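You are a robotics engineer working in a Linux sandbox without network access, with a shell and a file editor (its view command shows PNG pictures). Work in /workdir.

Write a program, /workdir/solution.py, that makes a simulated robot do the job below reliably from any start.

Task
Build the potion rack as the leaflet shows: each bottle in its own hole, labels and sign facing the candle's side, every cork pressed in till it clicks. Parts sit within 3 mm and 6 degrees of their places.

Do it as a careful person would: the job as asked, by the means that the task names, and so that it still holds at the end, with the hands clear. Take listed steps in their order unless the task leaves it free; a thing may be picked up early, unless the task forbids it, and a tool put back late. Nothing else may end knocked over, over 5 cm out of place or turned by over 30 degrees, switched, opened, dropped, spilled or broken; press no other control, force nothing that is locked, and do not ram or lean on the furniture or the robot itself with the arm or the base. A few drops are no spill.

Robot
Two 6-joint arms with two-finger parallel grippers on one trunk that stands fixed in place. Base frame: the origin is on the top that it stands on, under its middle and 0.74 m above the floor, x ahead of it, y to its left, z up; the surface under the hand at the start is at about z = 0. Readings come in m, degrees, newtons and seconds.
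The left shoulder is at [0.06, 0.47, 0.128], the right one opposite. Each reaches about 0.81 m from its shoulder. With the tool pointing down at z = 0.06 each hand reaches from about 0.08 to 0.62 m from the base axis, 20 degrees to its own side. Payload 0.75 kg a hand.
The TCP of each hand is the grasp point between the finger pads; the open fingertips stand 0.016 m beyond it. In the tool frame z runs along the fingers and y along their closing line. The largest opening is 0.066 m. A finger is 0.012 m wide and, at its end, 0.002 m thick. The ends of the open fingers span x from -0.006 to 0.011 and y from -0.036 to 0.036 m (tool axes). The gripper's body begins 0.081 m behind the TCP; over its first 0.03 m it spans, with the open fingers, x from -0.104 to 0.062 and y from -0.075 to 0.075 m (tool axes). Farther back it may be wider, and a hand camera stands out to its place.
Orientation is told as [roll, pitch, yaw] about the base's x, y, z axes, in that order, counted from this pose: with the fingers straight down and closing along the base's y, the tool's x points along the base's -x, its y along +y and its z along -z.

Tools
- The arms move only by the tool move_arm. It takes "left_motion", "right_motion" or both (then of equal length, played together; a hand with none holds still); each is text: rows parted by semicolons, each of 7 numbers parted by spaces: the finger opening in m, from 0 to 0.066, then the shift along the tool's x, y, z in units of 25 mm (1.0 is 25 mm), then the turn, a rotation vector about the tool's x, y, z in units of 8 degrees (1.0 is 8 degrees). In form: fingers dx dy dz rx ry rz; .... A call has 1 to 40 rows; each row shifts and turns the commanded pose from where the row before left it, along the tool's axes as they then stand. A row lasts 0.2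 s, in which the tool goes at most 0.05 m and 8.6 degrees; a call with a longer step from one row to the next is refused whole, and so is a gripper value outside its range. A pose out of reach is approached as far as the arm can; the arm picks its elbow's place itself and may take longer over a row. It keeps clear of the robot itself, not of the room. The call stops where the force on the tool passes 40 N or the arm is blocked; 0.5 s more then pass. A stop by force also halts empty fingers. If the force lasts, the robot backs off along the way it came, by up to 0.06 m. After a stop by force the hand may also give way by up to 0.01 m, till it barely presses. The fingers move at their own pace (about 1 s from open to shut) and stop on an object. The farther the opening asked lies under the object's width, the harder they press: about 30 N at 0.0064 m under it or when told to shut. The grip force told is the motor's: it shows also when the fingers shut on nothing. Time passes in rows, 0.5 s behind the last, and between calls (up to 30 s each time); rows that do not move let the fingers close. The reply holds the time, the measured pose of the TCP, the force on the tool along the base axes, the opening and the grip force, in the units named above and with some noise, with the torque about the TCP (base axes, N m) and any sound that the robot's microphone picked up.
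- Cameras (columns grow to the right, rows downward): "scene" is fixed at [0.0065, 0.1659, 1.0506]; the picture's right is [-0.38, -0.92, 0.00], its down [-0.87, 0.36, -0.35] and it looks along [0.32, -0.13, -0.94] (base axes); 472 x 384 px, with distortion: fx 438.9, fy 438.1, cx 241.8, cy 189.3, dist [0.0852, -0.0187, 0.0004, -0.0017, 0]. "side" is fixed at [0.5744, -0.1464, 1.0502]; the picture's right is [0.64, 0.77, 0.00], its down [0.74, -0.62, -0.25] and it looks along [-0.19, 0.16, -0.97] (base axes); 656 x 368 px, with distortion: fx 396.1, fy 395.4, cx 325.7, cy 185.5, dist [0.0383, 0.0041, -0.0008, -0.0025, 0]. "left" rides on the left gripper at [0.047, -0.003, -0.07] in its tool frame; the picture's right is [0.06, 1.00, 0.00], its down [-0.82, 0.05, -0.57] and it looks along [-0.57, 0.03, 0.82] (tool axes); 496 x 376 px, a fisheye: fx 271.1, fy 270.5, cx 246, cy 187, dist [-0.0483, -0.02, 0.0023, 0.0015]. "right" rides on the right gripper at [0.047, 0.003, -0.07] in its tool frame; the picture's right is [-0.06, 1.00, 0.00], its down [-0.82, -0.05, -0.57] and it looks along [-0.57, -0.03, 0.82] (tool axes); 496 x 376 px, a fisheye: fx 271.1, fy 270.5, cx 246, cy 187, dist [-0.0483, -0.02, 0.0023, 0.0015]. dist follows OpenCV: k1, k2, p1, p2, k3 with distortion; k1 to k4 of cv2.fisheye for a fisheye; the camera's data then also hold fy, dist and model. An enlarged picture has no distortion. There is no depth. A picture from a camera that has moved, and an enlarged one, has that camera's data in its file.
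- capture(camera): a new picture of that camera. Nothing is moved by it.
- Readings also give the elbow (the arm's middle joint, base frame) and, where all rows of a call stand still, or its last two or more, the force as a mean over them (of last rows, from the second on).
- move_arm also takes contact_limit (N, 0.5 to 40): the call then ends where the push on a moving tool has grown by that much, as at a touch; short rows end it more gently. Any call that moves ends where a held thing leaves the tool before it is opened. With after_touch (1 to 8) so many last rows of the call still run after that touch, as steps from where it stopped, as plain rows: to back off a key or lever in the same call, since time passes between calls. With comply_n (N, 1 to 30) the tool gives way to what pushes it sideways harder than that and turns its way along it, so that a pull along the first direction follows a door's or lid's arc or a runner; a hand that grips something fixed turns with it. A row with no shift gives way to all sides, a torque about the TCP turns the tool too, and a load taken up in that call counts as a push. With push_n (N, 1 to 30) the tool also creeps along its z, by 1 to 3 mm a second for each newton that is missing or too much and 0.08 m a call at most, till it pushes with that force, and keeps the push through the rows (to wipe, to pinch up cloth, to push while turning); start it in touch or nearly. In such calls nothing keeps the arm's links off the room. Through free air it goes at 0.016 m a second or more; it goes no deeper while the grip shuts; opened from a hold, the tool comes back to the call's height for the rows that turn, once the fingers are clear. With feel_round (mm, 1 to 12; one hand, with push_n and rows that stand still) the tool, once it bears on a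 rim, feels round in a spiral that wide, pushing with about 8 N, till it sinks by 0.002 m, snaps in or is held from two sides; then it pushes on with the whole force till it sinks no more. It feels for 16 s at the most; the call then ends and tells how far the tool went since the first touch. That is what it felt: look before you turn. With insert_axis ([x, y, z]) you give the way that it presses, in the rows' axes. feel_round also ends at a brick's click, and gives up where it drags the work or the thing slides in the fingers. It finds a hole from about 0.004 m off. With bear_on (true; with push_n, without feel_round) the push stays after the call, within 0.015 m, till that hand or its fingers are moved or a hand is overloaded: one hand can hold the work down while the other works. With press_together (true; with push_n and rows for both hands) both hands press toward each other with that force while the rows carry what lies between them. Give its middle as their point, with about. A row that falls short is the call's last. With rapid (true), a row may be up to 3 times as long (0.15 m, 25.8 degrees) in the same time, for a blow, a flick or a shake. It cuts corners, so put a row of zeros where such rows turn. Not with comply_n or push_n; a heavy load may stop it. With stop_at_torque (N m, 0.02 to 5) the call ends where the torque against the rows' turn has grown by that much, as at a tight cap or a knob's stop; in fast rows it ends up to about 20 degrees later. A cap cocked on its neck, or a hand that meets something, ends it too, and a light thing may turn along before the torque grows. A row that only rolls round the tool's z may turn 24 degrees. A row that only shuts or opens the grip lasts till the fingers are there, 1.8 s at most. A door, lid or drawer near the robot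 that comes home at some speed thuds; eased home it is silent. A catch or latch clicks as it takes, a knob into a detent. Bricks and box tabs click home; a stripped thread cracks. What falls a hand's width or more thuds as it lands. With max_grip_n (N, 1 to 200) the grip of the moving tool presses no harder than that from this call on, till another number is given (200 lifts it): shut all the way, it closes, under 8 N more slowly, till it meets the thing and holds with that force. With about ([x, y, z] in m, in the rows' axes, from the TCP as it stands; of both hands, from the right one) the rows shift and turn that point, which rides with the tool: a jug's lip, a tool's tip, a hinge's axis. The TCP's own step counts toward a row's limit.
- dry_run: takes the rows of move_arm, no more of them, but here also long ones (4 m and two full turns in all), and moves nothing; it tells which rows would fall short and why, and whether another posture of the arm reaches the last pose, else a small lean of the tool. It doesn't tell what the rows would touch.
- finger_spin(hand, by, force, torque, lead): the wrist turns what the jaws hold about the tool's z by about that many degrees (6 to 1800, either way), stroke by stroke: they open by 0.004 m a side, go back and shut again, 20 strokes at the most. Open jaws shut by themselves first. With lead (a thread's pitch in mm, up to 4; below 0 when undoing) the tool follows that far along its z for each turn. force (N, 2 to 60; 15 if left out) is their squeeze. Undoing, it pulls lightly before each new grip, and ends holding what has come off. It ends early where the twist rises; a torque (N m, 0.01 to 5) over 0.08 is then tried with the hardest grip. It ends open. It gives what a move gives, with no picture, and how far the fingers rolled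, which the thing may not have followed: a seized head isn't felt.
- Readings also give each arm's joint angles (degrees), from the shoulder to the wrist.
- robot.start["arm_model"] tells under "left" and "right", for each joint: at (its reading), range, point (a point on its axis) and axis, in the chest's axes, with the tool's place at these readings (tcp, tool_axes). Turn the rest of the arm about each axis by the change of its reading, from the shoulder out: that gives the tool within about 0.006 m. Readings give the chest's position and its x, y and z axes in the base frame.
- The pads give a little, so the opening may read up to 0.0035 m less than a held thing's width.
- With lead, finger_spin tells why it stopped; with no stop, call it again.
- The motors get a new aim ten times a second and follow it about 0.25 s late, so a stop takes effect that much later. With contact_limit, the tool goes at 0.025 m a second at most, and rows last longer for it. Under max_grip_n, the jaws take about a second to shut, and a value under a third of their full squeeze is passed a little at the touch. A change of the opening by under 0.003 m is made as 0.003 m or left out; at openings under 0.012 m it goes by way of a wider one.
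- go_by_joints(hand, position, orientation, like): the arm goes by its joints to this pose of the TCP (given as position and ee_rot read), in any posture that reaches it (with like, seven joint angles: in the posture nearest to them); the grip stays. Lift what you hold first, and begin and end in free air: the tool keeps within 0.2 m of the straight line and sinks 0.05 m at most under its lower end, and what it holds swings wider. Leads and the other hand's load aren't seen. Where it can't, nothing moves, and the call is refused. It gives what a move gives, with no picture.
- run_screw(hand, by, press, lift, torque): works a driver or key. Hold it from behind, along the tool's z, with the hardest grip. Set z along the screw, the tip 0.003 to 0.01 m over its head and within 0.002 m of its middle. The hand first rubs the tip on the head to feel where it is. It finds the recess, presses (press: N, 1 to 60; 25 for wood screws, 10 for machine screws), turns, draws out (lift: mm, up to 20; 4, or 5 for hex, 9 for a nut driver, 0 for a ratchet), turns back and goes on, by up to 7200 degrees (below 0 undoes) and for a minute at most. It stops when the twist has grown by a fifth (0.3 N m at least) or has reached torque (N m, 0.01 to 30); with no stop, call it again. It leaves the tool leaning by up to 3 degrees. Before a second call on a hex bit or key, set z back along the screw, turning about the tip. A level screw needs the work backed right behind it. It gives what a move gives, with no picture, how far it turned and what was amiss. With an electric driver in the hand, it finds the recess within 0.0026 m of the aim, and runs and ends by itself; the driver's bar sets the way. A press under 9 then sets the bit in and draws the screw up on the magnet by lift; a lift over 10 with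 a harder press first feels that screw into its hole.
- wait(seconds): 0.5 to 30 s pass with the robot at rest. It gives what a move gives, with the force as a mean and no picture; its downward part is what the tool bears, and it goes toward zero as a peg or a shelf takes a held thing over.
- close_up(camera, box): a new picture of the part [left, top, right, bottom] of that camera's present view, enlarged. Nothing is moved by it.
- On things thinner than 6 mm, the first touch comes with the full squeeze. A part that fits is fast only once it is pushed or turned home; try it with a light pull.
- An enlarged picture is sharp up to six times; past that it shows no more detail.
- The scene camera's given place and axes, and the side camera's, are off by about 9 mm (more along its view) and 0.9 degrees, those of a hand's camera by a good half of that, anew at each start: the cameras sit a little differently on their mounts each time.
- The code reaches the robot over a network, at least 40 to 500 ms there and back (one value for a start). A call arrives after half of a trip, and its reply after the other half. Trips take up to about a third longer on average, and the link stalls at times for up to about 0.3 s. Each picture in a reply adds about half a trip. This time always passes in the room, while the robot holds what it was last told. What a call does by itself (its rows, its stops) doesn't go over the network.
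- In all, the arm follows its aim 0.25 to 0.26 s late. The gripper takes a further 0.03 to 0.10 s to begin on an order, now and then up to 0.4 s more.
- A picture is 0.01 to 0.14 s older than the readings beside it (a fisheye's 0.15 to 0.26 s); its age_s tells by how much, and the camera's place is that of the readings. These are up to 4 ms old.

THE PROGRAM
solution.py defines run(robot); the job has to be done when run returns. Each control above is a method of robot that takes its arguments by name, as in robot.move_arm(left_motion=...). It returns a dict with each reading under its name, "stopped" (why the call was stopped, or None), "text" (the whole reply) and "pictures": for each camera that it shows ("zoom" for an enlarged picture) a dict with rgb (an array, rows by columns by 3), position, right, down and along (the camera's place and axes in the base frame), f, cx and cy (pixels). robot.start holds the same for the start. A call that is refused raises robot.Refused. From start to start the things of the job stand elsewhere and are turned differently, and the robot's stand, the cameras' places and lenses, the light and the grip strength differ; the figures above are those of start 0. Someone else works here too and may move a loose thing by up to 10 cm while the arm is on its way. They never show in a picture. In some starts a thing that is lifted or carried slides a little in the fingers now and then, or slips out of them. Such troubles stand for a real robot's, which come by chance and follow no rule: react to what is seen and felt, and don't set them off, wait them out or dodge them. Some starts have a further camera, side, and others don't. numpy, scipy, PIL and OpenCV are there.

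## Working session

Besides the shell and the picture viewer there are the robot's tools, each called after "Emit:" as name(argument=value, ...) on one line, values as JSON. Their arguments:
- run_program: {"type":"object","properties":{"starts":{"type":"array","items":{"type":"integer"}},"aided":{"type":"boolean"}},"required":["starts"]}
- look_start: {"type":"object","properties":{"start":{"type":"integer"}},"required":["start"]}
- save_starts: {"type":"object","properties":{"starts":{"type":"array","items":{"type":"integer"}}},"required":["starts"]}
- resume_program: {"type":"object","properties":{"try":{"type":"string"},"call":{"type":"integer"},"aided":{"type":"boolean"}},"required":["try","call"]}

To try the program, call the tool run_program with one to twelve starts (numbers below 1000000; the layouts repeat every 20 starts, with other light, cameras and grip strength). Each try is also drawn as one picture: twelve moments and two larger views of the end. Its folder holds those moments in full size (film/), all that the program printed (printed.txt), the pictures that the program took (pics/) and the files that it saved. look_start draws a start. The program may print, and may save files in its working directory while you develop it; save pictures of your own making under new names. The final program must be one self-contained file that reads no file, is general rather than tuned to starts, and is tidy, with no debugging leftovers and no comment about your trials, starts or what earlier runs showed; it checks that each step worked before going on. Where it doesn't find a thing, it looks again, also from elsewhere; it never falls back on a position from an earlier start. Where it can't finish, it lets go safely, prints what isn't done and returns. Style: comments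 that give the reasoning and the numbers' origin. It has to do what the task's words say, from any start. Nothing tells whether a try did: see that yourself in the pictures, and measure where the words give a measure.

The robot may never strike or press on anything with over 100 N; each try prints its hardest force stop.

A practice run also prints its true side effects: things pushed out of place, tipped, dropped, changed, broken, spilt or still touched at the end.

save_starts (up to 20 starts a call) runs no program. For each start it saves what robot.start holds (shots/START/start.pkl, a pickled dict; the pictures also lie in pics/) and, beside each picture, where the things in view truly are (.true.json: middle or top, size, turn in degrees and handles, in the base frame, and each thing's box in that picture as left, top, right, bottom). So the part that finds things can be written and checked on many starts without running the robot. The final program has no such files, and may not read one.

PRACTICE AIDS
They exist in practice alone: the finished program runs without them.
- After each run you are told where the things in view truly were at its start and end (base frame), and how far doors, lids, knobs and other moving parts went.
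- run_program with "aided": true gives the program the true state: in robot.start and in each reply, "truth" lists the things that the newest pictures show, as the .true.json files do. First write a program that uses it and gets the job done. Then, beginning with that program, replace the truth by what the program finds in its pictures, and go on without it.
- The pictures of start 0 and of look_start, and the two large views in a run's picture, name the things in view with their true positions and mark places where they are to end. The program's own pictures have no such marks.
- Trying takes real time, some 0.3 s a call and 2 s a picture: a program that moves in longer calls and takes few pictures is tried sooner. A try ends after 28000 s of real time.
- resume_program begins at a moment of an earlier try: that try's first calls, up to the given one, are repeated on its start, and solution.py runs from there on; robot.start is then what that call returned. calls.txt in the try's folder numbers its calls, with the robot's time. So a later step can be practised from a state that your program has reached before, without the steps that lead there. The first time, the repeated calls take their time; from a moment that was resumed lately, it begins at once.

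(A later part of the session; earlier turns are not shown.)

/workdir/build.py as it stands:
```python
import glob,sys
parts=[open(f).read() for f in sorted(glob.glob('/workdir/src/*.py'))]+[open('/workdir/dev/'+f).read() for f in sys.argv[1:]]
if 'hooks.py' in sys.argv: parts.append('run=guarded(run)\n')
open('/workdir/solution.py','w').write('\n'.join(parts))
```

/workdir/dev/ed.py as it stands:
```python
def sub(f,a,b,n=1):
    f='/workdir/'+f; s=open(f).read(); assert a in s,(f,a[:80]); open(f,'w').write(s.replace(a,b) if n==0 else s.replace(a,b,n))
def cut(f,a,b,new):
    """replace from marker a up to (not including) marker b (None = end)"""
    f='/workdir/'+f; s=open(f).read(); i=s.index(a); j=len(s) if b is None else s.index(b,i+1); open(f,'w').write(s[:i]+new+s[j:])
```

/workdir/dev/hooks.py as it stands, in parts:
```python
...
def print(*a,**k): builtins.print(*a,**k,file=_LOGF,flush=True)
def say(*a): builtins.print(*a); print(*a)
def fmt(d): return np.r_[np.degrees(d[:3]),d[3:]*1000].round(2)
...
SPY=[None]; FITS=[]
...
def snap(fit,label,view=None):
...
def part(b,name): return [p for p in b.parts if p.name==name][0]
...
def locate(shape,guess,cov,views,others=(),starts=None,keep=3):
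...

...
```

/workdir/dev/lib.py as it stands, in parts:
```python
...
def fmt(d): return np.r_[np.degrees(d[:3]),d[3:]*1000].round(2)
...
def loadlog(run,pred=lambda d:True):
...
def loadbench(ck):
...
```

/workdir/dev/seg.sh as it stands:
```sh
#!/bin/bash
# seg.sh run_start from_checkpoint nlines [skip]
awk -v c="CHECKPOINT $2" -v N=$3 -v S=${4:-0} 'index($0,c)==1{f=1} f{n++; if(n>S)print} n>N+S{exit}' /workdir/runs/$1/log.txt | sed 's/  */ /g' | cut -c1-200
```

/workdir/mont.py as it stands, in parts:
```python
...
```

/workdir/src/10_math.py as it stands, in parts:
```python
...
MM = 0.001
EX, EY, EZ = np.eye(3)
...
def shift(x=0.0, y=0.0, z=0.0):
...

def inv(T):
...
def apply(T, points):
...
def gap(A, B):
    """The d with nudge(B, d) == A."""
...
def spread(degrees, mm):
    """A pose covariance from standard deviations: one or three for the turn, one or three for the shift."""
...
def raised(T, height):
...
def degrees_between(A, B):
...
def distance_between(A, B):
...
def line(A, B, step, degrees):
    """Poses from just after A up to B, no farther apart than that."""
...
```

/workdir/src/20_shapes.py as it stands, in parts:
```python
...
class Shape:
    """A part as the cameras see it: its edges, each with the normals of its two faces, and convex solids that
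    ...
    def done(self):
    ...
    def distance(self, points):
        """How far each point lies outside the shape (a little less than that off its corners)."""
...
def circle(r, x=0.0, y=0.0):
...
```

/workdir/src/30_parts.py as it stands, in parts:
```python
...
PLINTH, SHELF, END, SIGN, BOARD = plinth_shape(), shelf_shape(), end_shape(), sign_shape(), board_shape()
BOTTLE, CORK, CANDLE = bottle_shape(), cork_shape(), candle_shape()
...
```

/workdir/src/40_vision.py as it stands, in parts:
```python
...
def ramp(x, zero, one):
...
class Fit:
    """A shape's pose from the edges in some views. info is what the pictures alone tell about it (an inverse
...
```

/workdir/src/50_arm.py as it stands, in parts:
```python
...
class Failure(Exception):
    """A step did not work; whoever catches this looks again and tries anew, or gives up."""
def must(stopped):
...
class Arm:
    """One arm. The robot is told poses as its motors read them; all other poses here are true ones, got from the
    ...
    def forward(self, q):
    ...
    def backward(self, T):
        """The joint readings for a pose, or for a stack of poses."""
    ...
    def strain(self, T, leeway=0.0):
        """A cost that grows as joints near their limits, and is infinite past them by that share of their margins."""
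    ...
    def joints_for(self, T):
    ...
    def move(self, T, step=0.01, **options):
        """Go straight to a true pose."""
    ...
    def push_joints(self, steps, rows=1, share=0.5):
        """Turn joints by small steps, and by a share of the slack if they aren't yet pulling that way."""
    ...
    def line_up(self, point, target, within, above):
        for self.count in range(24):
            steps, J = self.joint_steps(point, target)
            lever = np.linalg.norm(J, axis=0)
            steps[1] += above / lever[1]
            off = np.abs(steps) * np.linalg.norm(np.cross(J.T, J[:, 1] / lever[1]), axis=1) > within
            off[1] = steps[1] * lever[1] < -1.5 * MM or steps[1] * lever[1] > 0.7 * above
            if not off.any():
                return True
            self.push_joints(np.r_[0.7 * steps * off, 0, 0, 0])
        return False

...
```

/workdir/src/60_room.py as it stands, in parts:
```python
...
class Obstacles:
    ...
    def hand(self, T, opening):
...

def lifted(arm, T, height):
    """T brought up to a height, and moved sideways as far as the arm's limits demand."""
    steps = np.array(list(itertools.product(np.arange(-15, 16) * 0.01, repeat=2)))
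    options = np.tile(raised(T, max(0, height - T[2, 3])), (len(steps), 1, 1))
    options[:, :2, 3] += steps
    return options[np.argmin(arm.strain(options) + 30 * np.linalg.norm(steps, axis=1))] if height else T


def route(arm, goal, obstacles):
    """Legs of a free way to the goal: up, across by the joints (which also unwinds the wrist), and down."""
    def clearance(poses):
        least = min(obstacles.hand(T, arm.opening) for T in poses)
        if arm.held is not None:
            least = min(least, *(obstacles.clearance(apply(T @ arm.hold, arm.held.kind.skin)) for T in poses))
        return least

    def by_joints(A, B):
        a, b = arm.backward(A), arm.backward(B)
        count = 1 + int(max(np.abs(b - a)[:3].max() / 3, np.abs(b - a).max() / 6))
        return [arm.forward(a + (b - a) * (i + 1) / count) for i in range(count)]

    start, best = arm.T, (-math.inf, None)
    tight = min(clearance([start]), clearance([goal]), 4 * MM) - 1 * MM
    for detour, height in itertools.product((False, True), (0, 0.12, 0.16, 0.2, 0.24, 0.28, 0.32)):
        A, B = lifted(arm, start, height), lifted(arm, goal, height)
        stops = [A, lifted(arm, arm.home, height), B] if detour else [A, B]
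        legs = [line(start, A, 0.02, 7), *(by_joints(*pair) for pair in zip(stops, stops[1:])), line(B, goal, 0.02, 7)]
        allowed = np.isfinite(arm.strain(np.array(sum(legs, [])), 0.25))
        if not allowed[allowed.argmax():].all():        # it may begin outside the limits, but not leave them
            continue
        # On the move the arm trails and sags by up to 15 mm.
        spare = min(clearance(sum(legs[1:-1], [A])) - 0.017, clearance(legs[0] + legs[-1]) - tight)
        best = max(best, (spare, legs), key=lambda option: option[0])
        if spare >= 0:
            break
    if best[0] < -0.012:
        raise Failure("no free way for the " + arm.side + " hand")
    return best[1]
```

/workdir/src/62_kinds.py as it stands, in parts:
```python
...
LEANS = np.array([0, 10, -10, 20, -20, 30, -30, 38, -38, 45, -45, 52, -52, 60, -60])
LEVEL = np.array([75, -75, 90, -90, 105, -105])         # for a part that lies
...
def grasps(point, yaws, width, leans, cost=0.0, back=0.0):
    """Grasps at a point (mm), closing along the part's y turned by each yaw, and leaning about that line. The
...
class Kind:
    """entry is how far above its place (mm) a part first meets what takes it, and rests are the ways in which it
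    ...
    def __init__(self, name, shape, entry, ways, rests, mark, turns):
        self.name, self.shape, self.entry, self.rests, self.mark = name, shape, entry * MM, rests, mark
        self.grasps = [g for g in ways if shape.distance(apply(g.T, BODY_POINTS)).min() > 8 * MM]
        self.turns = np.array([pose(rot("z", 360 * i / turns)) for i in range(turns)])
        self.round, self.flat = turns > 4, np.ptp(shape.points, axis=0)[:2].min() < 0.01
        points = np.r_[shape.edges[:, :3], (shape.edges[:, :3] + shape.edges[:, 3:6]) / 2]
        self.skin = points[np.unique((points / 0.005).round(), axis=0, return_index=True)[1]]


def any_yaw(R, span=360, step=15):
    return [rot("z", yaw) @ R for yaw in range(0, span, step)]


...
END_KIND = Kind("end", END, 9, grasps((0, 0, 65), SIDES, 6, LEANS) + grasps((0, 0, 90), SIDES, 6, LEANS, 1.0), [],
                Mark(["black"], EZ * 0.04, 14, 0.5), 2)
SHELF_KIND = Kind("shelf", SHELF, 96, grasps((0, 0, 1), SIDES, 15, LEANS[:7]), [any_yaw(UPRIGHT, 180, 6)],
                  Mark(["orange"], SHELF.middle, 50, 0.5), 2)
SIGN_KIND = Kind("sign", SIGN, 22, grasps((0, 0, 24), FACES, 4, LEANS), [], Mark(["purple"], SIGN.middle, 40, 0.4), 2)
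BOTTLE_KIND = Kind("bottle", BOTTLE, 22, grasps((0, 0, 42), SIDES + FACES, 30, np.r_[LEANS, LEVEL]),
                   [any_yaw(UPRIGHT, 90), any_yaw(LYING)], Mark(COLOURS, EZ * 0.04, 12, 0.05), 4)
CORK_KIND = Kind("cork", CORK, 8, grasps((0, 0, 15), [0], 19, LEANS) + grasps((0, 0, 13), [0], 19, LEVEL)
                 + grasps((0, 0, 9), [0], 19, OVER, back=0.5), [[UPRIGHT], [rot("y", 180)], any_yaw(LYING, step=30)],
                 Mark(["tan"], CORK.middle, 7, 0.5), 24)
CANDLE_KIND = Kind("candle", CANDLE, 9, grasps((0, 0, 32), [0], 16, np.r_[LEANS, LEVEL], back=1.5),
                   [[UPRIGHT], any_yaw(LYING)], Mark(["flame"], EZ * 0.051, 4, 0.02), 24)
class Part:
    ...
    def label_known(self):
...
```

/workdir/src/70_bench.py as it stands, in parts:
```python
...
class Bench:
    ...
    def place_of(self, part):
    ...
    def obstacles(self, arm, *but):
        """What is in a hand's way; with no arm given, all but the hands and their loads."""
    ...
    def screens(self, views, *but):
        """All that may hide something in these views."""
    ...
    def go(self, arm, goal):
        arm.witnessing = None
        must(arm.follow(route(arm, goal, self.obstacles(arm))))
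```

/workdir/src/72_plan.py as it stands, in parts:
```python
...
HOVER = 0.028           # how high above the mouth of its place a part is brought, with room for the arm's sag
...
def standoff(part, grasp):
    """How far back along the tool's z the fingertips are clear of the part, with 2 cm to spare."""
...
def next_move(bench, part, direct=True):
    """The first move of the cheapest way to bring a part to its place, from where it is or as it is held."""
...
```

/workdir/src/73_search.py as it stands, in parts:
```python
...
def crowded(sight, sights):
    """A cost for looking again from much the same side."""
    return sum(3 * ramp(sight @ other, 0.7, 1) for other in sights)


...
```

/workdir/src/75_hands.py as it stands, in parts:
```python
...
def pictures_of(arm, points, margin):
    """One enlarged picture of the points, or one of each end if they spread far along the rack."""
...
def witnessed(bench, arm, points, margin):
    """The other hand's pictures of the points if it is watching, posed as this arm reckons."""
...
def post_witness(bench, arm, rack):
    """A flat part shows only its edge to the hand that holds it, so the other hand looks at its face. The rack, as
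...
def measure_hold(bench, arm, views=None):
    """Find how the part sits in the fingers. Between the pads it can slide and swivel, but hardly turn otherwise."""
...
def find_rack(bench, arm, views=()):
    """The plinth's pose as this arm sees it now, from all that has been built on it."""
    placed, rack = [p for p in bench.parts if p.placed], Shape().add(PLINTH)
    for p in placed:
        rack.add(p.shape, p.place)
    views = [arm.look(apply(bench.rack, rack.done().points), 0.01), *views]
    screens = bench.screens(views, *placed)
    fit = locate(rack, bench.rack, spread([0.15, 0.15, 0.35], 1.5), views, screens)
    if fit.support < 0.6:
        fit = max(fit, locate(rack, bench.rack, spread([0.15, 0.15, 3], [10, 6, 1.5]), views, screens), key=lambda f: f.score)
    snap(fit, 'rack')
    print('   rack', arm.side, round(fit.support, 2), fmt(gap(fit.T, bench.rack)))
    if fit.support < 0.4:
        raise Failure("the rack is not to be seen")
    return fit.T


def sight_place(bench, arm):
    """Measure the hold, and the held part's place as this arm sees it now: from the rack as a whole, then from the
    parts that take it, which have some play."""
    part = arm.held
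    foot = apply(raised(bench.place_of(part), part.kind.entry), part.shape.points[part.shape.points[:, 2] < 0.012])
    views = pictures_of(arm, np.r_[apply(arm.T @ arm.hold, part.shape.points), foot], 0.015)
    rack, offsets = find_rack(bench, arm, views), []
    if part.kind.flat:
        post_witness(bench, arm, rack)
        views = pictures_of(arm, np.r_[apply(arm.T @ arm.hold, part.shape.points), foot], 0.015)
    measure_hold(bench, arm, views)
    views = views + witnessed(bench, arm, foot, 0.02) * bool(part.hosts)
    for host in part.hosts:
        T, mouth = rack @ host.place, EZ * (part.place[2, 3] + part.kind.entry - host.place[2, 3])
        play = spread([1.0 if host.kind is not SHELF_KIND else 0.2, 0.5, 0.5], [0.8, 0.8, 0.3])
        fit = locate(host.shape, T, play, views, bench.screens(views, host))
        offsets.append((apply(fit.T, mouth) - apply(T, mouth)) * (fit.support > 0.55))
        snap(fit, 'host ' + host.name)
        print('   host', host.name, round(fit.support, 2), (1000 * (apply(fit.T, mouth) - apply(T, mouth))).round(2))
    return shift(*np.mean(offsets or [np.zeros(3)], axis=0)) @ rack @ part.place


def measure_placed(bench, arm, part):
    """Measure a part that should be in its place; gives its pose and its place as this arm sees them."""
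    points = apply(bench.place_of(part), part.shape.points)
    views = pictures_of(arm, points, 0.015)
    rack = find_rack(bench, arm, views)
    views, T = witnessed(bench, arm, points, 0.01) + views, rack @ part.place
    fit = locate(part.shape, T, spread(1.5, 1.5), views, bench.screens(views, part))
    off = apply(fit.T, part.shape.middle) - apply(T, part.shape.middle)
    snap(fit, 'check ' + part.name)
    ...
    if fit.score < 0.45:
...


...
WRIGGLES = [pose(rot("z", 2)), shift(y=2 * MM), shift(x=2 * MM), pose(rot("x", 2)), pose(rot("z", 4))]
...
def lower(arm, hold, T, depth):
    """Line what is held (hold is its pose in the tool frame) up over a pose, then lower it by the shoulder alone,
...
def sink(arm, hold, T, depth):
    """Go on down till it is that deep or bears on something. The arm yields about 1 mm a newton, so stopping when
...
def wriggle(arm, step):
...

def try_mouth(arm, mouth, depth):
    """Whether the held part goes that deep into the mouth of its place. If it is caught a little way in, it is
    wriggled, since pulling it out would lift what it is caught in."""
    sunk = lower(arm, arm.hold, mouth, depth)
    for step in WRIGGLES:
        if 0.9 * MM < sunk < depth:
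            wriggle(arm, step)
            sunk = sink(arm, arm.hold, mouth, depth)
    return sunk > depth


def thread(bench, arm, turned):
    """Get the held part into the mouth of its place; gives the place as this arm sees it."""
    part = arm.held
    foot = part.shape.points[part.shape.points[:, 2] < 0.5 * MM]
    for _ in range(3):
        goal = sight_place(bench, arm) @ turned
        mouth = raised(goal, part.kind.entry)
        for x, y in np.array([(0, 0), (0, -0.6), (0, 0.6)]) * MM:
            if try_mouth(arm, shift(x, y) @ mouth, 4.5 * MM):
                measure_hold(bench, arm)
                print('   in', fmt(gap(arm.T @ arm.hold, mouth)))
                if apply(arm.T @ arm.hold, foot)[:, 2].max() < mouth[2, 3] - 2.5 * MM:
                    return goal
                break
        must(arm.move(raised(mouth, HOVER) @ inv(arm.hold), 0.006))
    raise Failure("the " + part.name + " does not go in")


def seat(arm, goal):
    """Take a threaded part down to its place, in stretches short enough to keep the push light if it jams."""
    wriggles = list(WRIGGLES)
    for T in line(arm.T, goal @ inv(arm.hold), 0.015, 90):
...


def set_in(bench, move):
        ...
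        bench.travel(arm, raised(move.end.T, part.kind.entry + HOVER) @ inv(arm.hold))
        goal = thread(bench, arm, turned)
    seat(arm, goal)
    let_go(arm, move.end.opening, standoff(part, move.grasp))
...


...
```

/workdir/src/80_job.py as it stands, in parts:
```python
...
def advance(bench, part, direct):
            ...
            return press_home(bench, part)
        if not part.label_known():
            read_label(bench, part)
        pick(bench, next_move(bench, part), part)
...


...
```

```bash
cd /workdir/dev; cat > p1.py <<'EOF'
from ed import *
cut('src/60_room.py','def lifted(',None,'''def lifted(arm, T, height):
    """T brought up to a height, and moved sideways as far as the arm's limits demand."""
    steps = np.array(list(itertools.product(np.arange(-15, 16) * 0.01, repeat=2)))
    options = np.tile(raised(T, max(0, height - T[2, 3])), (len(steps), 1, 1))
    options[:, :2, 3] += steps
    return options[np.argmin(arm.strain(options) + 30 * np.linalg.norm(steps, axis=1))]


class Route:
    """Ways to a goal: straight up to a gate, across by the joints (which also unwinds the wrist) to another, and
    straight down. On the move the arm strays by up to 15 mm, so the room asked for grows to that away from the ends."""

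    def __init__(self, arm, goal, obstacles):
        self.arm, self.obstacles = arm, obstacles
        self.ends = [(T, min(self.clearance(T), 4 * MM) - 1 * MM) for T in (arm.T, goal)]

    def clearance(self, T):
        arm, least = self.arm, self.obstacles.hand(T, self.arm.opening)
        return min(least, self.obstacles.clearance(apply(T @ arm.hold, arm.held.kind.skin))) if arm.held else least

    def spare(self, poses):
        """The least share of the room asked for that there is, from the first pose that is within the arm's limits."""
        allowed, least = np.isfinite(self.arm.strain(np.array(poses), 0.25)), 1.0
        if not allowed[allowed.argmax():].all():
            return -math.inf
        floor = min(room for _, room in self.ends) - 1 * MM
        for T in poses:
            asked = min(room + 0.25 * (distance_between(T, end) + degrees_between(T, end) * MM) for end, room in self.ends)
            least = min(least, (self.clearance(T) - floor) / (min(asked, 17 * MM) - floor))
        return least

    def gate(self, end, height):
        """The freest way between an end and a height, as (spare, pose up there)."""
        best, top = (-math.inf, end), lifted(self.arm, end, height)
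        for x, y in [(0, 0), *circle(0.025)[::4], *circle(0.06)[::4]]:
            gate = shift(x, y) @ top
            if best[0] < 1 and self.arm.strain(gate) < math.inf:
                best = max(best, (self.spare(line(end, gate, 0.012, 7)), gate), key=lambda option: option[0])
        return best

    def by_joints(self, A, B):
        a, b = self.arm.backward(A), self.arm.backward(B)
        count = 1 + int(max(np.abs(b - a)[:3].max() / 3, np.abs(b - a).max() / 6))
        return [self.arm.forward(a + (b - a) * (i + 1) / count) for i in range(count)]

    def options(self):
        (start, _), (goal, _), gates = *self.ends, {}
        direct = self.by_joints(start, goal)
        yield self.spare(direct), [direct]
        for detour, height in itertools.product((False, True), (0.12, 0.16, 0.2, 0.24, 0.28, 0.32)):
            gates[height] = gates.get(height) or (self.gate(start, height), self.gate(goal, height))
            (up, A), (down, B) = gates[height]
            stops = [A, lifted(self.arm, self.arm.home, height), B] if detour else [A, B]
            across = [self.by_joints(*pair) for pair in zip(stops, stops[1:])]
            yield min(up, down, self.spare(sum(across, []))), [line(start, A, 0.02, 7), *across, line(B, goal, 0.015, 7)]

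    def legs(self):
        best = -math.inf, None
        for option in self.options():
            best = max(best, option, key=lambda option: option[0])
            if best[0] >= 1:
                break
        if best[0] < 1: print('   route', round(best[0], 2), [round(room * 1000, 1) for _, room in self.ends])
        if best[0] < 0.3:
            raise Failure("no free way for the " + self.arm.side + " hand")
        return best[1]
''')
sub('src/70_bench.py','route(arm, goal, self.obstacles(arm))','Route(arm, goal, self.obstacles(arm)).legs()')
cut('src/62_kinds.py','        points = np.r_[shape.edges[:, :3]','def any_yaw','''        spans = [np.linspace(a, b, 2 + int((b - a) / 0.006)) for a, b in zip(shape.points.min(0), shape.points.max(0))]
        grid = np.array(list(itertools.product(*spans)))
        points = np.r_[shape.edges[:, :3], grid[np.abs(shape.distance(grid) + 2 * MM) < 2.5 * MM]]
        self.skin = points[np.unique((points / 0.004).round(), axis=0, return_index=True)[1]]


''')
sub('src/80_job.py','if not part.label_known():\n            read_label','if part.colour:\n            read_label')
sub('src/73_search.py','''    return sum(3 * ramp(sight @ other, 0.7, 1) for other in sights)''','''    return sum(3 * ramp(sight @ other, 0.7, 1) if sight @ other < 0.99 else math.inf for other in sights)''')
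EOF
python3 p1.py; cat > r4.py <<'EOF'
from lib import *
import time
print([(k.name,len(k.skin)) for k in (END_KIND,SHELF_KIND,SIGN_KIND,BOTTLE_KIND,CORK_KIND,CANDLE_KIND)])
for s in sys.argv[1:]:
  b=loadbench('/workdir/runs/055_start%s/ck_found.pkl'%s)
  for a in b.arms: a.q=a.joints_for(a.home); a.opening=0.066
  for p in b.parts:
    if p.T is None: continue
    p.votes=None
    for _ in range(3):
        try:
            m=next_move(b,p); arm=m.arm; t=time.time(); back=standoff(p,m.grasp)
            arm.opening=m.start.opening
            Route(arm,m.start.T@m.grasp.T@shift(z=-back),b.obstacles(arm)).legs()
            arm.q=arm.joints_for(raised(m.start.T@m.grasp.T,0.035)); arm.held=p; arm.grasp=m.grasp; arm.hold=inv(m.grasp.T); arm.opening=m.grasp.width
            goal=raised(m.end.T,p.kind.entry*m.final+HOVER)@inv(arm.hold)
            legs=Route(arm,goal,b.obstacles(arm)).legs()
            arm.held=None; p.T=m.end.T; arm.opening=m.end.opening; arm.q=arm.joints_for(m.end.T@m.grasp.T@shift(z=-back))
            Route(arm,arm.home,b.obstacles(arm)).legs(); arm.q=arm.joints_for(arm.home)
            print('     ok',p.name,[(l[-1][:3,3]*1000).round().tolist() for l in legs],round(time.time()-t,1))
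        except Failure as e:
            print('FAIL',p.name,e); p.T=b.place_of(p); arm.held=None; arm.q=arm.joints_for(arm.home); break
        if m.final: break
    p.placed=True
EOF
python3 r4.py 10 1 | grep -v ^plan | cut -c1-200
```

```text
[('end', 418), ('shelf', 628), ('sign', 274), ('bottle', 266), ('cork', 80), ('candle', 65)]
     ok right end [[464.0, -356.0, 200.0], [352.0, -163.0, 200.0], [352.0, -163.0, 125.0]] 0.1
     ok left end [[346.0, 31.0, 124.0]] 0.0
     ok shelf [[237.0, -65.0, 160.0], [347.0, -66.0, 175.0], [347.0, -66.0, 175.0]] 0.2
     ok green bottle [[301.0, 200.0, 200.0], [298.0, -20.0, 200.0], [350.0, 3.0, 124.0]] 0.3
     ok purple bottle [[450.0, -207.0, 120.0], [350.0, -42.0, 124.0], [350.0, -42.0, 124.0]] 0.0
     ok red bottle [[239.0, -59.0, 87.0]] 0.0
     ok red bottle [[240.0, -66.0, 160.0], [350.0, -91.0, 160.0], [350.0, -91.0, 124.0]] 0.1
     ok blue bottle [[387.0, -265.0, 240.0], [367.0, -119.0, 240.0], [349.0, -137.0, 124.0]] 0.3
     ok cork of the green bottle [[204.0, 112.0, 200.0], [322.0, 10.0, 200.0], [350.0, 8.0, 140.0]] 0.2
     ok cork of the purple bottle [[414.0, 109.0, 160.0], [349.0, -41.0, 160.0], [349.0, -41.0, 141.0]] 0.1
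     ok cork of the red bottle [[350.0, -91.0, 141.0]] 0.1
     ok cork of the blue bottle [[389.0, -358.0, 200.0], [349.0, -137.0, 200.0], [349.0, -137.0, 141.0]] 0.1
     ok sign [[350.0, -72.0, 196.0]] 0.0
     ok candle [[343.0, -312.0, 240.0], [306.0, -127.0, 240.0], [306.0, -127.0, 94.0]] 0.2
     ok right end [[351.0, -112.0, 125.0]] 0.0
     ok left end [[464.0, 275.0, 200.0], [351.0, 82.0, 200.0], [351.0, 82.0, 125.0]] 0.1
     ok shelf [[236.0, -15.0, 120.0], [326.0, -35.0, 175.0], [346.0, -15.0, 175.0]] 0.1
     ok green bottle [[548.0, 262.0, 240.0], [331.0, 43.0, 240.0], [349.0, 60.0, 122.0]] 0.3
     ok purple bottle [[358.0, -335.0, 240.0], [318.0, -41.0, 240.0], [348.0, 9.0, 124.0]] 0.2
     ok red bottle [[473.0, 233.0, 160.0], [348.0, -36.0, 160.0], [348.0, -36.0, 124.0]] 0.1
     ok blue bottle [[115.0, -125.0, 160.0], [366.0, -72.0, 160.0], [348.0, -90.0, 122.0]] 0.1
     ok cork of the green bottle [[283.0, 157.0, 200.0], [349.0, 59.0, 200.0], [349.0, 59.0, 140.0]] 0.3
     ok cork of the purple bottle [[348.0, 7.0, 141.0]] 0.1
     ok cork of the red bottle [[439.0, -93.0, 120.0], [349.0, -37.0, 141.0], [349.0, -37.0, 141.0]] 0.1
     ok cork of the blue bottle [[458.0, -265.0, 200.0], [348.0, -86.0, 200.0], [348.0, -86.0, 141.0]] 0.2
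     ok sign [[348.0, -22.0, 195.0]] 0.0
     ok candle [[269.0, -218.0, 77.0]] 0.1
     ok candle [[267.0, -212.0, 120.0], [306.0, -77.0, 120.0], [306.0, -77.0, 94.0]] 0.1
```

```bash
cd /workdir/dev; cat > p1.py <<'EOF'
from ed import *
sub('src/60_room.py','''        self.ends = [(T, min(self.clearance(T), 4 * MM) - 1 * MM) for T in (arm.T, goal)]
''','''        self.ends = [(T, min(self.clearance(T), 12 * MM) - 1 * MM) for T in (arm.T, goal)]
        self.floor = min(3 * MM, *(room for _, room in self.ends)) - 1 * MM
''')
sub('src/60_room.py','''        floor = min(room for _, room in self.ends) - 1 * MM
''','')
sub('src/60_room.py','(self.clearance(T) - floor) / (min(asked, 17 * MM) - floor)','(self.clearance(T) - self.floor) / (min(asked, 17 * MM) - self.floor)')
sub('src/60_room.py','best[0] < 0.3:','best[0] < 0.2:')
EOF
python3 p1.py; python3 r4.py 10 1 2 3 9 | grep -v '^plan\|   ok' | cut -c1-200
cat > r5.py <<'EOF'
from lib import *
for d in loadlog('055_start'+sys.argv[1]+'/../055_start'+sys.argv[1],lambda d:d['by']=='find_rack'):
    s=d['shape']; occ=Shape(); occ.solids=s.solids[1:]; occ.corners=s.corners[1:]; 
    oth=d['others']
    if occ.solids: oth=oth+[(occ.done(),d['T'])]
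    f=Fit(PLINTH,d['T'],spread([0.1,0.1,0.3],[1.5,1.5,0.3]),d['views'],oth,widest=4)
    print(d['n'],len(s.solids),round(d['support'],2),round(f.support,2),f.count,fmt(gap(f.T,d['T']))[2:],np.sqrt(np.diag(f.cov)[3:5])*1000, fmt(gap(f.T,d['guess']))[2:])
EOF
sed -i "s#'055_start'+sys.argv\[1\]+'/../055_start'+sys.argv\[1\]#'055_start'+sys.argv[1]#" r5.py; python3 r5.py 2 | cut -c1-150
```

```text
[('end', 418), ('shelf', 628), ('sign', 274), ('bottle', 266), ('cork', 80), ('candle', 65)]
   route 0.89 [np.float64(10.2), 11.0]
   route 0.89 [np.float64(10.2), 11.0]
   route 0.89 [np.float64(10.2), 11.0]
   route 0.89 [np.float64(10.2), 11.0]
   route 0.97 [11.0, np.float64(8.9)]
185 1 0.99 0.99 337 [-0.   -0.    0.01  0.02] [0.0531 0.0888] [-0.01  0.05 -0.08  0.16]
188 1 1.0 1.0 234 [ 0.   -0.   -0.01  0.01] [0.0558 0.3508] [ 0.04 -0.23  0.43  0.11]
212 1 1.0 1.0 362 [-0.  0. -0. -0.] [0.0559 0.0519] [-0.1  -0.32 -0.33 -0.28]
237 4 0.99 0.99 300 [-0.02 -0.01 -0.01  0.03] [0.0594 0.1268] [-0.1  -0.42 -0.22 -0.04]
240 4 0.98 1.0 152 [-0.03 -0.   -0.3   0.05] [0.0948 0.5035] [-0.28  0.12 -1.39 -0.19]
267 4 0.95 0.95 284 [-0.02 -0.03  0.   -0.01] [0.0611 0.0693] [-0.05 -0.47  0.42 -0.24]
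296 7 0.99 1.0 242 [-0.03 -0.05 -0.    0.19] [0.0668 0.1194] [-0.01 -0.21  0.38 -0.03]
322 7 0.99 0.98 249 [-0.03 -0.05 -0.01  0.23] [0.0663 0.1237] [-0.03 -0.12  0.51  0.01]
347 7 0.96 0.97 211 [ 0.02  0.41  0.1  -0.01] [0.066  0.1079] [-0.07  0.19  0.33 -0.6 ]
418 16 0.72 1.0 98 [ 0.18  0.75 -0.   -0.01] [0.1495 1.5   ] [-0.08 -0.4   0.33 -0.07]
445 16 0.74 1.0 75 [ 0.09  0.63  0.36 -0.  ] [0.1565 0.2342] [-0.11 -0.69  0.29 -0.37]
461 20 0.95 1.0 90 [ 0.05  0.4  -0.   -0.  ] [0.1136 1.5   ] [-0.12 -0.31  0.11 -0.58]
480 20 0.93 1.0 58 [0.03 0.79 0.47 0.01] [0.1407 0.6772] [-0.1  -0.47  0.6  -0.3 ]
502 24 0.86 0.98 172 [-0.25  0.5   0.57 -0.  ] [0.1226 0.2939] [-0.03 -0.55 -0.36 -0.31]
520 24 0.78 0.99 142 [-0.2   0.71  0.65  0.01] [0.1223 0.3282] [-0.11 -0.47 -0.34 -0.19]
579 28 0.71 0.98 143 [-0.04  0.18  0.61  0.02] [0.1604 0.1814] [ 0.02 -0.73  0.02 -1.04]
598 28 0.63 0.99 115 [0.02 0.7  1.19 0.05] [0.156  0.1545] [-0.   -0.43  0.19 -0.29]
616 32 0.69 1.0 115 [ 0.37  0.67 -0.   -0.01] [0.1417 1.5   ] [-0.01 -0.61 -0.93 -0.68]
635 32 0.61 0.97 97 [0.04 0.5  1.19 0.01] [0.1427 0.1928] [-0.08 -0.52  0.37 -0.58]
641 32 0.83 1.0 82 [0.05 0.58 1.1  0.02] [0.1704 0.4037] [-0.05 -0.2   0.18 -0.21]
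677 34 0.71 1.0 80 [-0.04  0.45  1.62 -0.07] [0.1128 0.514 ] [ 0.   -0.05  0.33  0.3 ]
697 34 0.59 1.0 79 [ 0.02  0.49  1.87 -0.03] [0.103  0.3331] [-0.04 -0.09  0.2  -0.08]
697 34 0.59 1.0 79 [ 0.03  0.49  1.88 -0.03] [0.1031 0.3363] [-0.04 -0.09  0.21 -0.1 ]
703 34 0.69 0.98 118 [0.1  0.34 2.03 0.09] [0.1027 0.2451] [-0.01 -0.21  0.05 -0.51]
733 36 0.73 1.0 97 [-0.04  0.47  2.21 -0.04] [0.1269 0.2728] [-0.11 -0.58 -0.16 -0.78]
750 36 0.7 1.0 83 [ 0.05  1.06  2.16 -0.02] [0.1336 0.2214] [ 0.01 -0.47  0.24 -0.51]
755 36 0.66 0.59 135 [0.01 1.06 2.14 0.07] [0.0897 0.161 ] [-0.01 -0.4   0.18 -0.36]
783 38 0.7 0.96 141 [0.   0.93 1.85 0.14] [0.1435 0.1013] [-0.1  -0.43  0.4  -0.22]
797 38 0.71 0.92 95 [0.03 0.58 0.2  0.11] [0.2429 0.102 ] [-0.07 -0.67  0.54 -1.65]
802 38 0.79 0.93 90 [0.11 0.82 1.33 0.05] [0.2584 0.1168] [-0.08 -0.62  0.47 -0.61]
844 40 0.68 0.68 177 [0.03 0.99 2.11 0.16] [0.1471 0.1974] [-0.06 -0.4   0.21  0.25]
847 40 0.71 1.0 121 [ 0.07  0.8   2.02 -0.07] [0.1229 0.1615] [-0.04 -0.84  0.41  0.76]
891 40 0.67 0.69 115 [-0.03  0.95  2.17 -0.04] [0.153  0.2531] [-0.04 -0.71  0.31 -0.23]
925 40 0.75 0.61 160 [0.06 0.64 2.12 0.14] [0.1491 0.1994] [-0.1  -0.45  0.26 -0.22]
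928 40 0.78 1.0 120 [ 0.08  0.71  1.82 -0.08] [0.1216 0.1631] [-0.05 -0.56  0.52  0.46]
964 40 0.7 0.72 134 [ 0.02  0.7   2.22 -0.05] [0.1487 0.2554] [-0.01 -0.71  0.25 -0.32]
991 40 0.7 1.0 145 [0.02 0.19 2.57 0.05] [0.1495 0.1909] [-0.03 -1.14  0.72 -1.8 ]
994 40 0.78 0.99 123 [ 0.07  0.76  1.85 -0.07] [0.1237 0.1627] [-0.02 -0.82  0.34  0.61]
1033 40 0.69 0.72 118 [-0.08  0.91  2.06  0.  ] [0.1497 0.2551] [-0.2  -0.78  0.21 -0.29]
1060 40 0.68 1.0 150 [-0.    0.12  2.35  0.04] [0.147  0.1847] [-0.02 -1.01  0.84 -1.64]
1063 40 0.74 1.0 121 [ 0.08  0.77  1.81 -0.09] [0.1235 0.1635] [-0.01 -0.41  0.65  0.48]
1106 40 0.66 0.74 139 [-0.08  0.81  2.09 -0.04] [0.147  0.2574] [-0.1  -0.8   0.48 -0.04]
1127 40 0.81 1.0 117 [ 0.07  0.73 -0.   -0.01] [0.1728 1.5   ] [-0.01 -0.77 -2.05 -0.68]
1130 40 0.73 1.0 135 [ 0.01  0.89  1.58 -0.08] [0.1382 0.1756] [-0.15 -1.32  0.41  0.55]
1154 40 0.7 0.72 140 [ 0.01  0.81  2.03 -0.05] [0.1499 0.2508] [ 0.02 -0.96  0.24 -0.42]
1174 42 0.74 0.98 221 [-0.03 -0.04  1.21  0.31] [0.1212 0.1101] [ 0.1  -0.42 -0.32 -0.9 ]
1200 42 0.7 0.88 171 [ 0.03  0.06  1.4  -0.06] [0.1777 0.1751] [ 0.08 -0.75 -0.59 -0.55]
```

```bash
cd /workdir; dev/seg.sh 055_start2 shelf 75 | grep -v "tone\|strokes\|   rack"
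```

```text
CHECKPOINT shelf call 347
 [348] TRUTH holed shelf [296.0, -65.0, 41.0] -90.0 0
 pre green bottle 0.88 0.79 205 [-0.45 0.14 0.18 -0.75 -1.89 0.5 ]
plan green bottle 4.71 [('left', [-90.0, 0.0], 0.7, 1.0, [301.0, 3.0, 21.0], 0)]
 pre green bottle 0.86 0.75 213 [ 0.3 -0.15 0.06 0.24 1.92 0.03]
 at grasp [ 0.28 0.31 0. 0.18 0.46 -2.12] 4 [ 0.24 0.4 0.02 -1.22 0.95 -6.03]
 missed 0.0461
 FAIL green bottle 363 the fingers missed the green bottle
plan green bottle 4.68 [('left', [-90.0, 0.0], 0.7, 1.0, [301.0, 3.0, 21.0], 0)]
 pre green bottle 0.89 0.77 216 [ 0.01 -0.05 -0.01 0.05 0.11 -0.14]
 at grasp [ 0.22 0.23 0.12 0.18 0.36 -1.77] 5 [ 0.22 0.23 0.02 -0.43 0.66 -3.67]
 hold green bottle 0.81 0.73 [ 0.01 -0.16 -0.02 -0.49 -0.14 -0.46] 0.0288
plan green bottle 6.44 [('left', [-90.0, -0.0], 0.0, 0.0, [279.0, 189.0, 8.0], 0), ('left', [90.0, 10.0], 0.1, 0.3, [301.0, 3.0, 21.0], 0)]
 hold green bottle 0.8 0.75 [-0.16 0.01 -0.01 -0. 0.09 -0.06] 0.0288
 lined 10 sink [ 0.4 -0.8 2.4] [ 1.1 -2. 2.8] [ 0.7 -1.8 2. ] [ 0.4 -1.4 -0.1] [ 0.5 -1.5 -0.2] [ 0.6 -1.7 -0.2] [-2.3 4.5 10.9]
 pre green bottle 0.85 0.76 213 [ 0.07 -0.11 0.18 0.54 -1.49 -0.07]
plan green bottle 3.45 [('left', [90.0, 10.0], 0.1, 0.3, [301.0, 3.0, 21.0], 0)]
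 pre green bottle 0.91 0.8 235 [-0.21 -0.09 0.12 0.2 0.31 -0.31]
 at grasp [-0.08 -0.26 -0.18 -0.9 -1.93 1.33] 2 [-0.18 0.12 0.06 -0.44 -0.53 -0.38]
 hold green bottle 0.88 0.78 [ 0.01 -0.09 0.01 -0.3 -0.06 -0.01] 0.0288
plan green bottle 3.35 [('left', [90.0, 10.0], 0.0, 0.4, [301.0, 3.0, 21.0], 0)]
 rack left 0.72 [-0.08 0.02 -0.26 -1.15 0.33 -0.06]
 hold green bottle 0.87 0.77 [ 0.06 0.06 -0.03 0.49 -0.02 -0.71] 0.0288
 host shelf 0.94 [-0.16 0.01 0.01]
 lined 8 sink [ 0.3 -0.6 2.2] [-0.9 -0.6 1.1] [-1.1 0.5 -4.5] [-1.3 1.7 -9.6] [-1.7 4. -0.2]
 hold green bottle 0.83 0.75 [-0. -0.11 -0.03 -0.46 -0.05 0.56] 0.0288
 in [ 1.02 0.7 0.04 -1.45 2.23 -10.28]
 down [ 0.24 0.08 0.01 0.3 -0.56 0.08] [ 1.6 -2.9 11.1]
 down 6 [-0.16 -0.14 -0.14 0.21 -0.8 0.03] [ 6. -7.5 11.7]
 rack left 0.74 [ 0.06 -0.01 -0.2 -1.32 -0.07 -0.37]
 CHECK green bottle 0.9 0.83 [-0.18 -0.34 -0.25] [ 0.5 -0.6 0. ]
CHECKPOINT green_bottle call 445
plan purple bottle 3.16 [('right', [90.0, 0.0], 0.0, 0.1, [301.0, -43.0, 21.0], 0)]
 [446] TRUTH potion bottle [297.0, 3.0, 54.0] -90.0 0
 pre purple bottle 0.82 0.75 208 [-0.05 -0.33 -0.58 0.6 0.43 -0.35]
 at grasp [ 0.12 -0.46 0.12 -0.45 0.17 1.32] 1 [-0.08 -0.15 0.2 -0.87 -0.02 -0.31]
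 hold purple bottle 0.83 0.75 [ 0. -0.09 0. -0.07 -0.13 0.21] 0.0288
plan purple bottle 3.15 [('right', [90.0, 0.0], 0.0, 0.1, [301.0, -43.0, 21.0], 0)]
 rack right 0.95 [-0.01 -0.14 -0.17 -0.71 0.11 -0.58]
 hold purple bottle 0.83 0.76 [-0.02 -0.07 0.01 -0.13 -0.28 -0.77] 0.0288
 host shelf 0.95 [-0.07 0.04 0.07]
 lined 7 sink [ 0.2 -0. 1. ] [-0. 0. -2.5] [ 0.1 -1. -6.8] [-3.2 -4.5 -0.2]
 hold purple bottle 0.81 0.74 [ 0.04 -0.13 -0.01 -0.02 -0.18 0.66] 0.0288
 in [-0.58 0.13 0.09 -0.08 -0.95 -7.6 ]
 down [-0.05 0.14 -0.17 -0.43 0.21 -0.09] [ 1.9 3.7 14.4]
 down 0 [-0.05 0.14 -0.17 -0.43 0.21 -0.09] [ 1.9 3.7 14.4]
 rack right 0.93 [-0.01 0.06 -0.14 -1.26 0.13 -0.31]
 CHECK purple bottle 0.83 0.76 [-0.01 -0.44 -0.06] [-0.2 -0.3 0.4]
CHECKPOINT purple_bottle call 480
plan red bottle 5.85 [('left', [-90.0, -20.0], 0.4, 2.5, [301.0, -89.0, 21.0], 0)]
 [481] TRUTH potion bottle [296.0, -42.0, 54.0] -90.0 0
 pre red bottle 0.88 0.78 207 [ 0.17 0.07 0.29 -0.62 0.06 0.44]
 at grasp [ 0.01 -0.12 -0.22 -0.39 -1.18 0.13] 7 [ 0.09 -0.05 0.07 0.01 0.12 -0.69]
 hold red bottle 0.82 0.73 [ 0.02 -0.16 0.01 -1.38 -0.06 -0.18] 0.0288
plan red bottle 5.45 [('left', [-90.0, -20.0], 0.0, 2.5, [301.0, -89.0, 21.0], 0)]
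 rack left 0.86 [ 0.27 -0.22 0.23 -1.06 -0.93 -0.31]
 hold red bottle 0.81 0.75 [-0.03 -0.02 0.03 0.32 0.01 -0.25] 0.0288
 host shelf 0.94 [-0.21 0.22 0.13]
 lined 2 sink [ 0. -0.3 2. ] [0.9 0.1 1. ] [ 0.7 1. -1.7] [-0.6 2.2 -7.6] [-3.4 7.9 -1.4]
 hold red bottle 0.79 0.72 [-0.11 -0.2 0.08 -0.41 0.13 0.13] 0.0288
 in [ 0.42 0.23 -0.16 -0.39 1.76 -7.82]
 down [-0.02 -0.04 -0.22 -0.34 -1.46 0.1 ] [ 0.6 -2.2 7.8]
 down 3 [-0.33 0.13 -0.17 -0.16 -0.93 0.03] [ 3.3 -8.7 4.4]
 rack left 0.78 [ 0.28 -0.28 0.09 -1.17 -0.99 -0.2 ]
 CHECK red bottle 0.78 0.72 [-0.47 -0.05 -0.16] [-0.4 -0.4 0.1]
CHECKPOINT red_bottle call 520
 [521] TRUTH potion bottle [295.0, -89.0, 54.0] -90.0 0
 pre blue bottle 0.84 0.73 202 [ 0.38 -0.14 0.86 0.49 -0.38 -0.5 ]
 pre blue bottle 0.86 0.8 205 [-0.35 0.09 -0.87 -0.42 0.54 0.23]
 pre blue bottle 0.86 0.81 204 [ 0.01 -0.01 0.02 -0.05 0.33 0.18]
 pre blue bottle 0.86 0.81 204 [-0.02 -0.01 -0.01 0.11 -0.29 -0.11]
```

```bash
cd /workdir; dev/seg.sh 055_start9 cork_of_the_green_bottle 24 | grep -v "tone\|strokes\|   rack"; ls runs/055_start9/ov | grep "hold_cork" | head -20; cat ov.py
```

```text
CHECKPOINT cork_of_the_green_bottle call 736
plan cork of the purple bottle 4.48 [('left', [-0.0, -20.0], 0.4, 1.1, [303.0, -39.0, 79.0], 0)]
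 [737] TRUTH cork stopper [297.0, 3.0, 89.0] -117.0 0
 pre cork of the purple bottle 0.97 0.85 180 [-0.63 -0.29 0.39 -1.21 0.28 0.31]
 at grasp [ 0.06 0.22 -0.05 -2.47 -0.38 0.68] 2 [ 0.15 0.2 -0.11 -0.09 0.34 -0.62]
 hold cork of the purple bottle 0.71 0.7 [-0.03 -0.4 0.01 -2.2 0.03 1.45] 0.0175
plan cork of the purple bottle 4.08 [('left', [-0.0, -19.0], 0.0, 1.1, [303.0, -39.0, 79.0], 0)]
 rack left 0.83 [-0.01 -0.2 0.19 -0.14 -0.47 0.94]
 hold cork of the purple bottle 0.62 0.57 [ 0.03 -0.58 -0.01 -0.43 -0.08 -0.35] 0.0175
 host purple bottle 0.82 [ 0.14 -0.64 -0.19]
 lined 3 sink [0. 0.2 0.7] [-0.4 0. -1.6] [-0.4 -0.2 -1.7] [-0.3 -0.4 -1.7] [-0.2 0.6 9.2]
 wriggle
 sink [ 0. -0.4 -1.7] [-3.5 6.1 6.6]
 wriggle
 sink [ 0.1 -0.8 -1.8] [-0. -0.8 -1.8] [-2.5 6.3 8.3]
 wriggle
 sink [ 0.1 -1. -2. ] [-0.4 4.9 10.7]
 wriggle
 sink [ 0.5 -0.5 -3.5] [-1.6 6.2 7.8]
 wriggle
 sink [ 0.9 -2. -3.8] [ 1. -2.2 -3.8] [ 0.6 -0.7 12.2]
 lined 11 sink [ 0.2 -0.5 2.7] [ 0.2 -1.4 2.3] [ 0.3 -1. -0.4] [-0. -0.9 -3.1] [-0. -1. -3.5] [-0. -1. -3.5] [-0.8 2. 7.3]
 wriggle
 sink [ 0.2 -1.7 -3.6] [ 0.3 -2. -3.7] [-3.1 6.9 7.7]
 wriggle
693_hold_cork_of_the_green_bottle.jpg
699_hold_cork_of_the_green_bottle.jpg
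708_hold_cork_of_the_green_bottle.jpg
747_hold_cork_of_the_purple_bottle.jpg
752_hold_cork_of_the_purple_bottle.jpg
791_hold_cork_of_the_purple_bottle.jpg
796_hold_cork_of_the_purple_bottle.jpg
875_hold_cork_of_the_purple_bottle.jpg
959_hold_cork_of_the_purple_bottle.jpg
965_hold_cork_of_the_purple_bottle.jpg
971_hold_cork_of_the_purple_bottle.jpg
import sys,glob
from mont import mont
d=sorted(glob.glob('/workdir/runs/%s*'%sys.argv[1]))[-1]
import re
fs=[f for f in sorted(glob.glob(d+'/ov/*.jpg'),key=lambda f:int(f.split('/')[-1].split('_')[0])) if len(sys.argv)<5 or re.search(sys.argv[4],f.split('/')[-1])]
if len(sys.argv)>5: fs=eval('fs[%s]'%sys.argv[5])
print(len(fs)); mont(fs,'/workdir/pics/m.png',int(sys.argv[2]),float(sys.argv[3]),['']*len(fs))
```

```bash
cd /workdir; python3 ov.py 055_start9 3 0.7 'hold_cork' '1:7'
```

```text
6
```

View /workdir/pics/m.png

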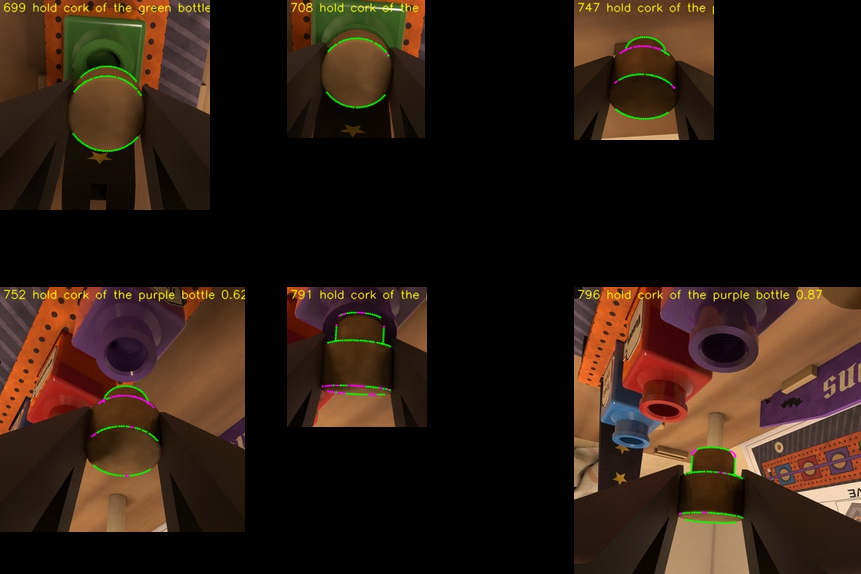

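```bash
cd /workdir/dev; cat > p1.py <<'EOF'
from ed import *
sub('src/62_kinds.py','''CORK_KIND = Kind("cork", CORK, 8, grasps((0, 0, 15), [0], 19, LEANS) + grasps((0, 0, 13), [0], 19, LEVEL)
                 + grasps''','''# Distance is what one camera tells worst, and with the tool leaning back that would be sideways to the neck.
CORK_KIND = Kind("cork", CORK, 8, [g for lean in LEANS for g in grasps((0, 0, 15), [0], 19, [lean], 2 * ramp(lean, 5, -20))]
                 + grasps((0, 0, 13), [0], 19, LEVEL) + grasps''')
sub('src/75_hands.py','''        raise Failure("the rack is not to be seen")
    return fit.T
''','''        raise Failure("the rack is not to be seen")
    # The parts have a few mm of play, so the plinth alone has the last word.
    plinth = Fit(PLINTH, fit.T, spread([0.1, 0.1, 0.3], [1.5, 1.5, 0.3]), views, screens + [(p.shape, fit.T @ p.place) for p in placed], widest=6)
    print('   plinth', round(plinth.support, 2), fmt(gap(plinth.T, fit.T))[2:])
    return plinth.T if plinth.support > 0.8 else fit.T
''')
cut('src/75_hands.py','def sight_place','def measure_placed','''def sight_place(bench, arm, witness):
    """Measure the hold, and the held part's place as this arm sees it now. Also tells by how much the parts that
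    take it have shifted its mouth, since they have some play."""
    part = arm.held
    foot = apply(raised(bench.place_of(part), part.kind.entry), part.shape.points[part.shape.points[:, 2] < 0.012])
    views = pictures_of(arm, np.r_[apply(arm.T @ arm.hold, part.shape.points), foot], 0.015)
    rack, offsets = find_rack(bench, arm, views), []
    if witness:
        post_witness(bench, arm, rack)
        views = pictures_of(arm, np.r_[apply(arm.T @ arm.hold, part.shape.points), foot], 0.015)
    measure_hold(bench, arm, views)
    views = views + witnessed(bench, arm, foot, 0.02) * bool(part.hosts)
    for host in part.hosts:
        T, mouth = rack @ host.place, EZ * (part.place[2, 3] + part.kind.entry - host.place[2, 3])
        play = spread([1.2 if host.kind is END_KIND else 0.3, 0.4, 0.5], [0.8, 1.0, 0.3])
        fit = locate(host.shape, T, play, views, bench.screens(views, host))
        offsets += [apply(fit.T, mouth) - apply(T, mouth)] * bool(fit.support > 0.55)
        snap(fit, 'host ' + host.name)
        print('   host', host.name, round(fit.support, 2), (1000 * (apply(fit.T, mouth) - apply(T, mouth))).round(2))
    return rack @ part.place, shift(*np.mean(offsets or [np.zeros(3)], axis=0))


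''')
cut('src/75_hands.py','def try_mouth','def seat','''def try_mouth(arm, mouth, depth):
    """Whether the held part goes that deep into the mouth of its place. If it is caught a little way in, it is
    wriggled, since pulling it out would lift what it is caught in; but a round one would only swivel."""
    sunk = lower(arm, arm.hold, mouth, depth)
    for step in WRIGGLES * (not arm.held.kind.round):
        if 0.9 * MM < sunk < depth:
            wriggle(arm, step)
            sunk = sink(arm, arm.hold, mouth, depth)
    return sunk > depth


def thread(bench, arm, turned):
    """Get the held part into the mouth of its place; gives the place and the mouth's shift as this arm sees them."""
    part, planned = arm.held, arm.hold
    foot = part.shape.points[part.shape.points[:, 2] < 0.5 * MM]
    for again in range(3):
        place, aside = sight_place(bench, arm, part.kind.flat or again)
        if degrees_between(arm.hold, planned) > 6 or distance_between(arm.hold, planned) > 8 * MM:
            raise Failure("the " + part.name + " has shifted in the fingers")
        mouth = raised(aside @ place @ turned, part.kind.entry)
        for x, y in np.array([(0, 0), (0, -0.6), (0, 0.6)]) * MM:
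            if try_mouth(arm, shift(x, y) @ mouth, 4.5 * MM):
                measure_hold(bench, arm)
                print('   in', fmt(gap(arm.T @ arm.hold, mouth)))
                if apply(arm.T @ arm.hold, foot)[:, 2].max() < mouth[2, 3] - 2.5 * MM:
                    return place, aside
                break
        must(arm.move(raised(arm.T, mouth[2, 3] + HOVER - (arm.T @ arm.hold)[2, 3]), 0.006))
    raise Failure("the " + part.name + " does not go in")


''')
sub('src/75_hands.py','''        goal = sight_place(bench, arm) @ turned
    else:''','''        place, aside = sight_place(bench, arm, part.kind.flat)
    else:''')
sub('src/75_hands.py','''        goal = thread(bench, arm, turned)
    seat(arm, goal)''','''        place, aside = thread(bench, arm, turned)
    seat(arm, (aside @ place if part.kind is CORK_KIND else place) @ turned)      # the others draw their hosts along''')
sub('src/50_arm.py','''            self.push_joints(np.r_[0.7 * steps * off, 0, 0, 0])''','''            must(self.push_joints(np.r_[0.7 * steps * off, 0, 0, 0]))''')
EOF
python3 p1.py; cat >> hooks.py <<'EOF'

_play=Arm.play; _SERVO=open('servo.txt','w')
def _logged(self,aims,grip=None,**o):
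    import sys
    q0,a0=self.q.copy(),self.backward(self.aim); r=_play(self,aims,grip,**o); f=sys._getframe(1)
    builtins.print(SPY[0].n,self.side,'/'.join(x.f_code.co_name for x in(f.f_back.f_back,f.f_back,f)),self.held.kind.name if self.held else '-',len(aims),*np.r_[q0,a0,self.q,self.backward(self.aim),self.force].round(3),file=_SERVO,flush=True)
    return r
Arm.play=_logged
EOF
sed -i "s/^def say(\*a): builtins.print(\*a); print(\*a)/def say(*a):\n    if 'FAIL' not in a[0]: builtins.print(*a)\n    print(*a)/" hooks.py
cd ..; python3 build.py hooks.py; python3 dev/r3.py 3 9 | tail -8 | cut -c1-200
```

```text
3 ri3 le3 sh6 gr5 pu4 re3 bl7/3 co3 co6 co4 co3 si6 ca4 1
9 ri3 le3 sh4 gr4 pu8 re8/4 bl7 co4 co5 co3 co3 si4 ca5 2
```

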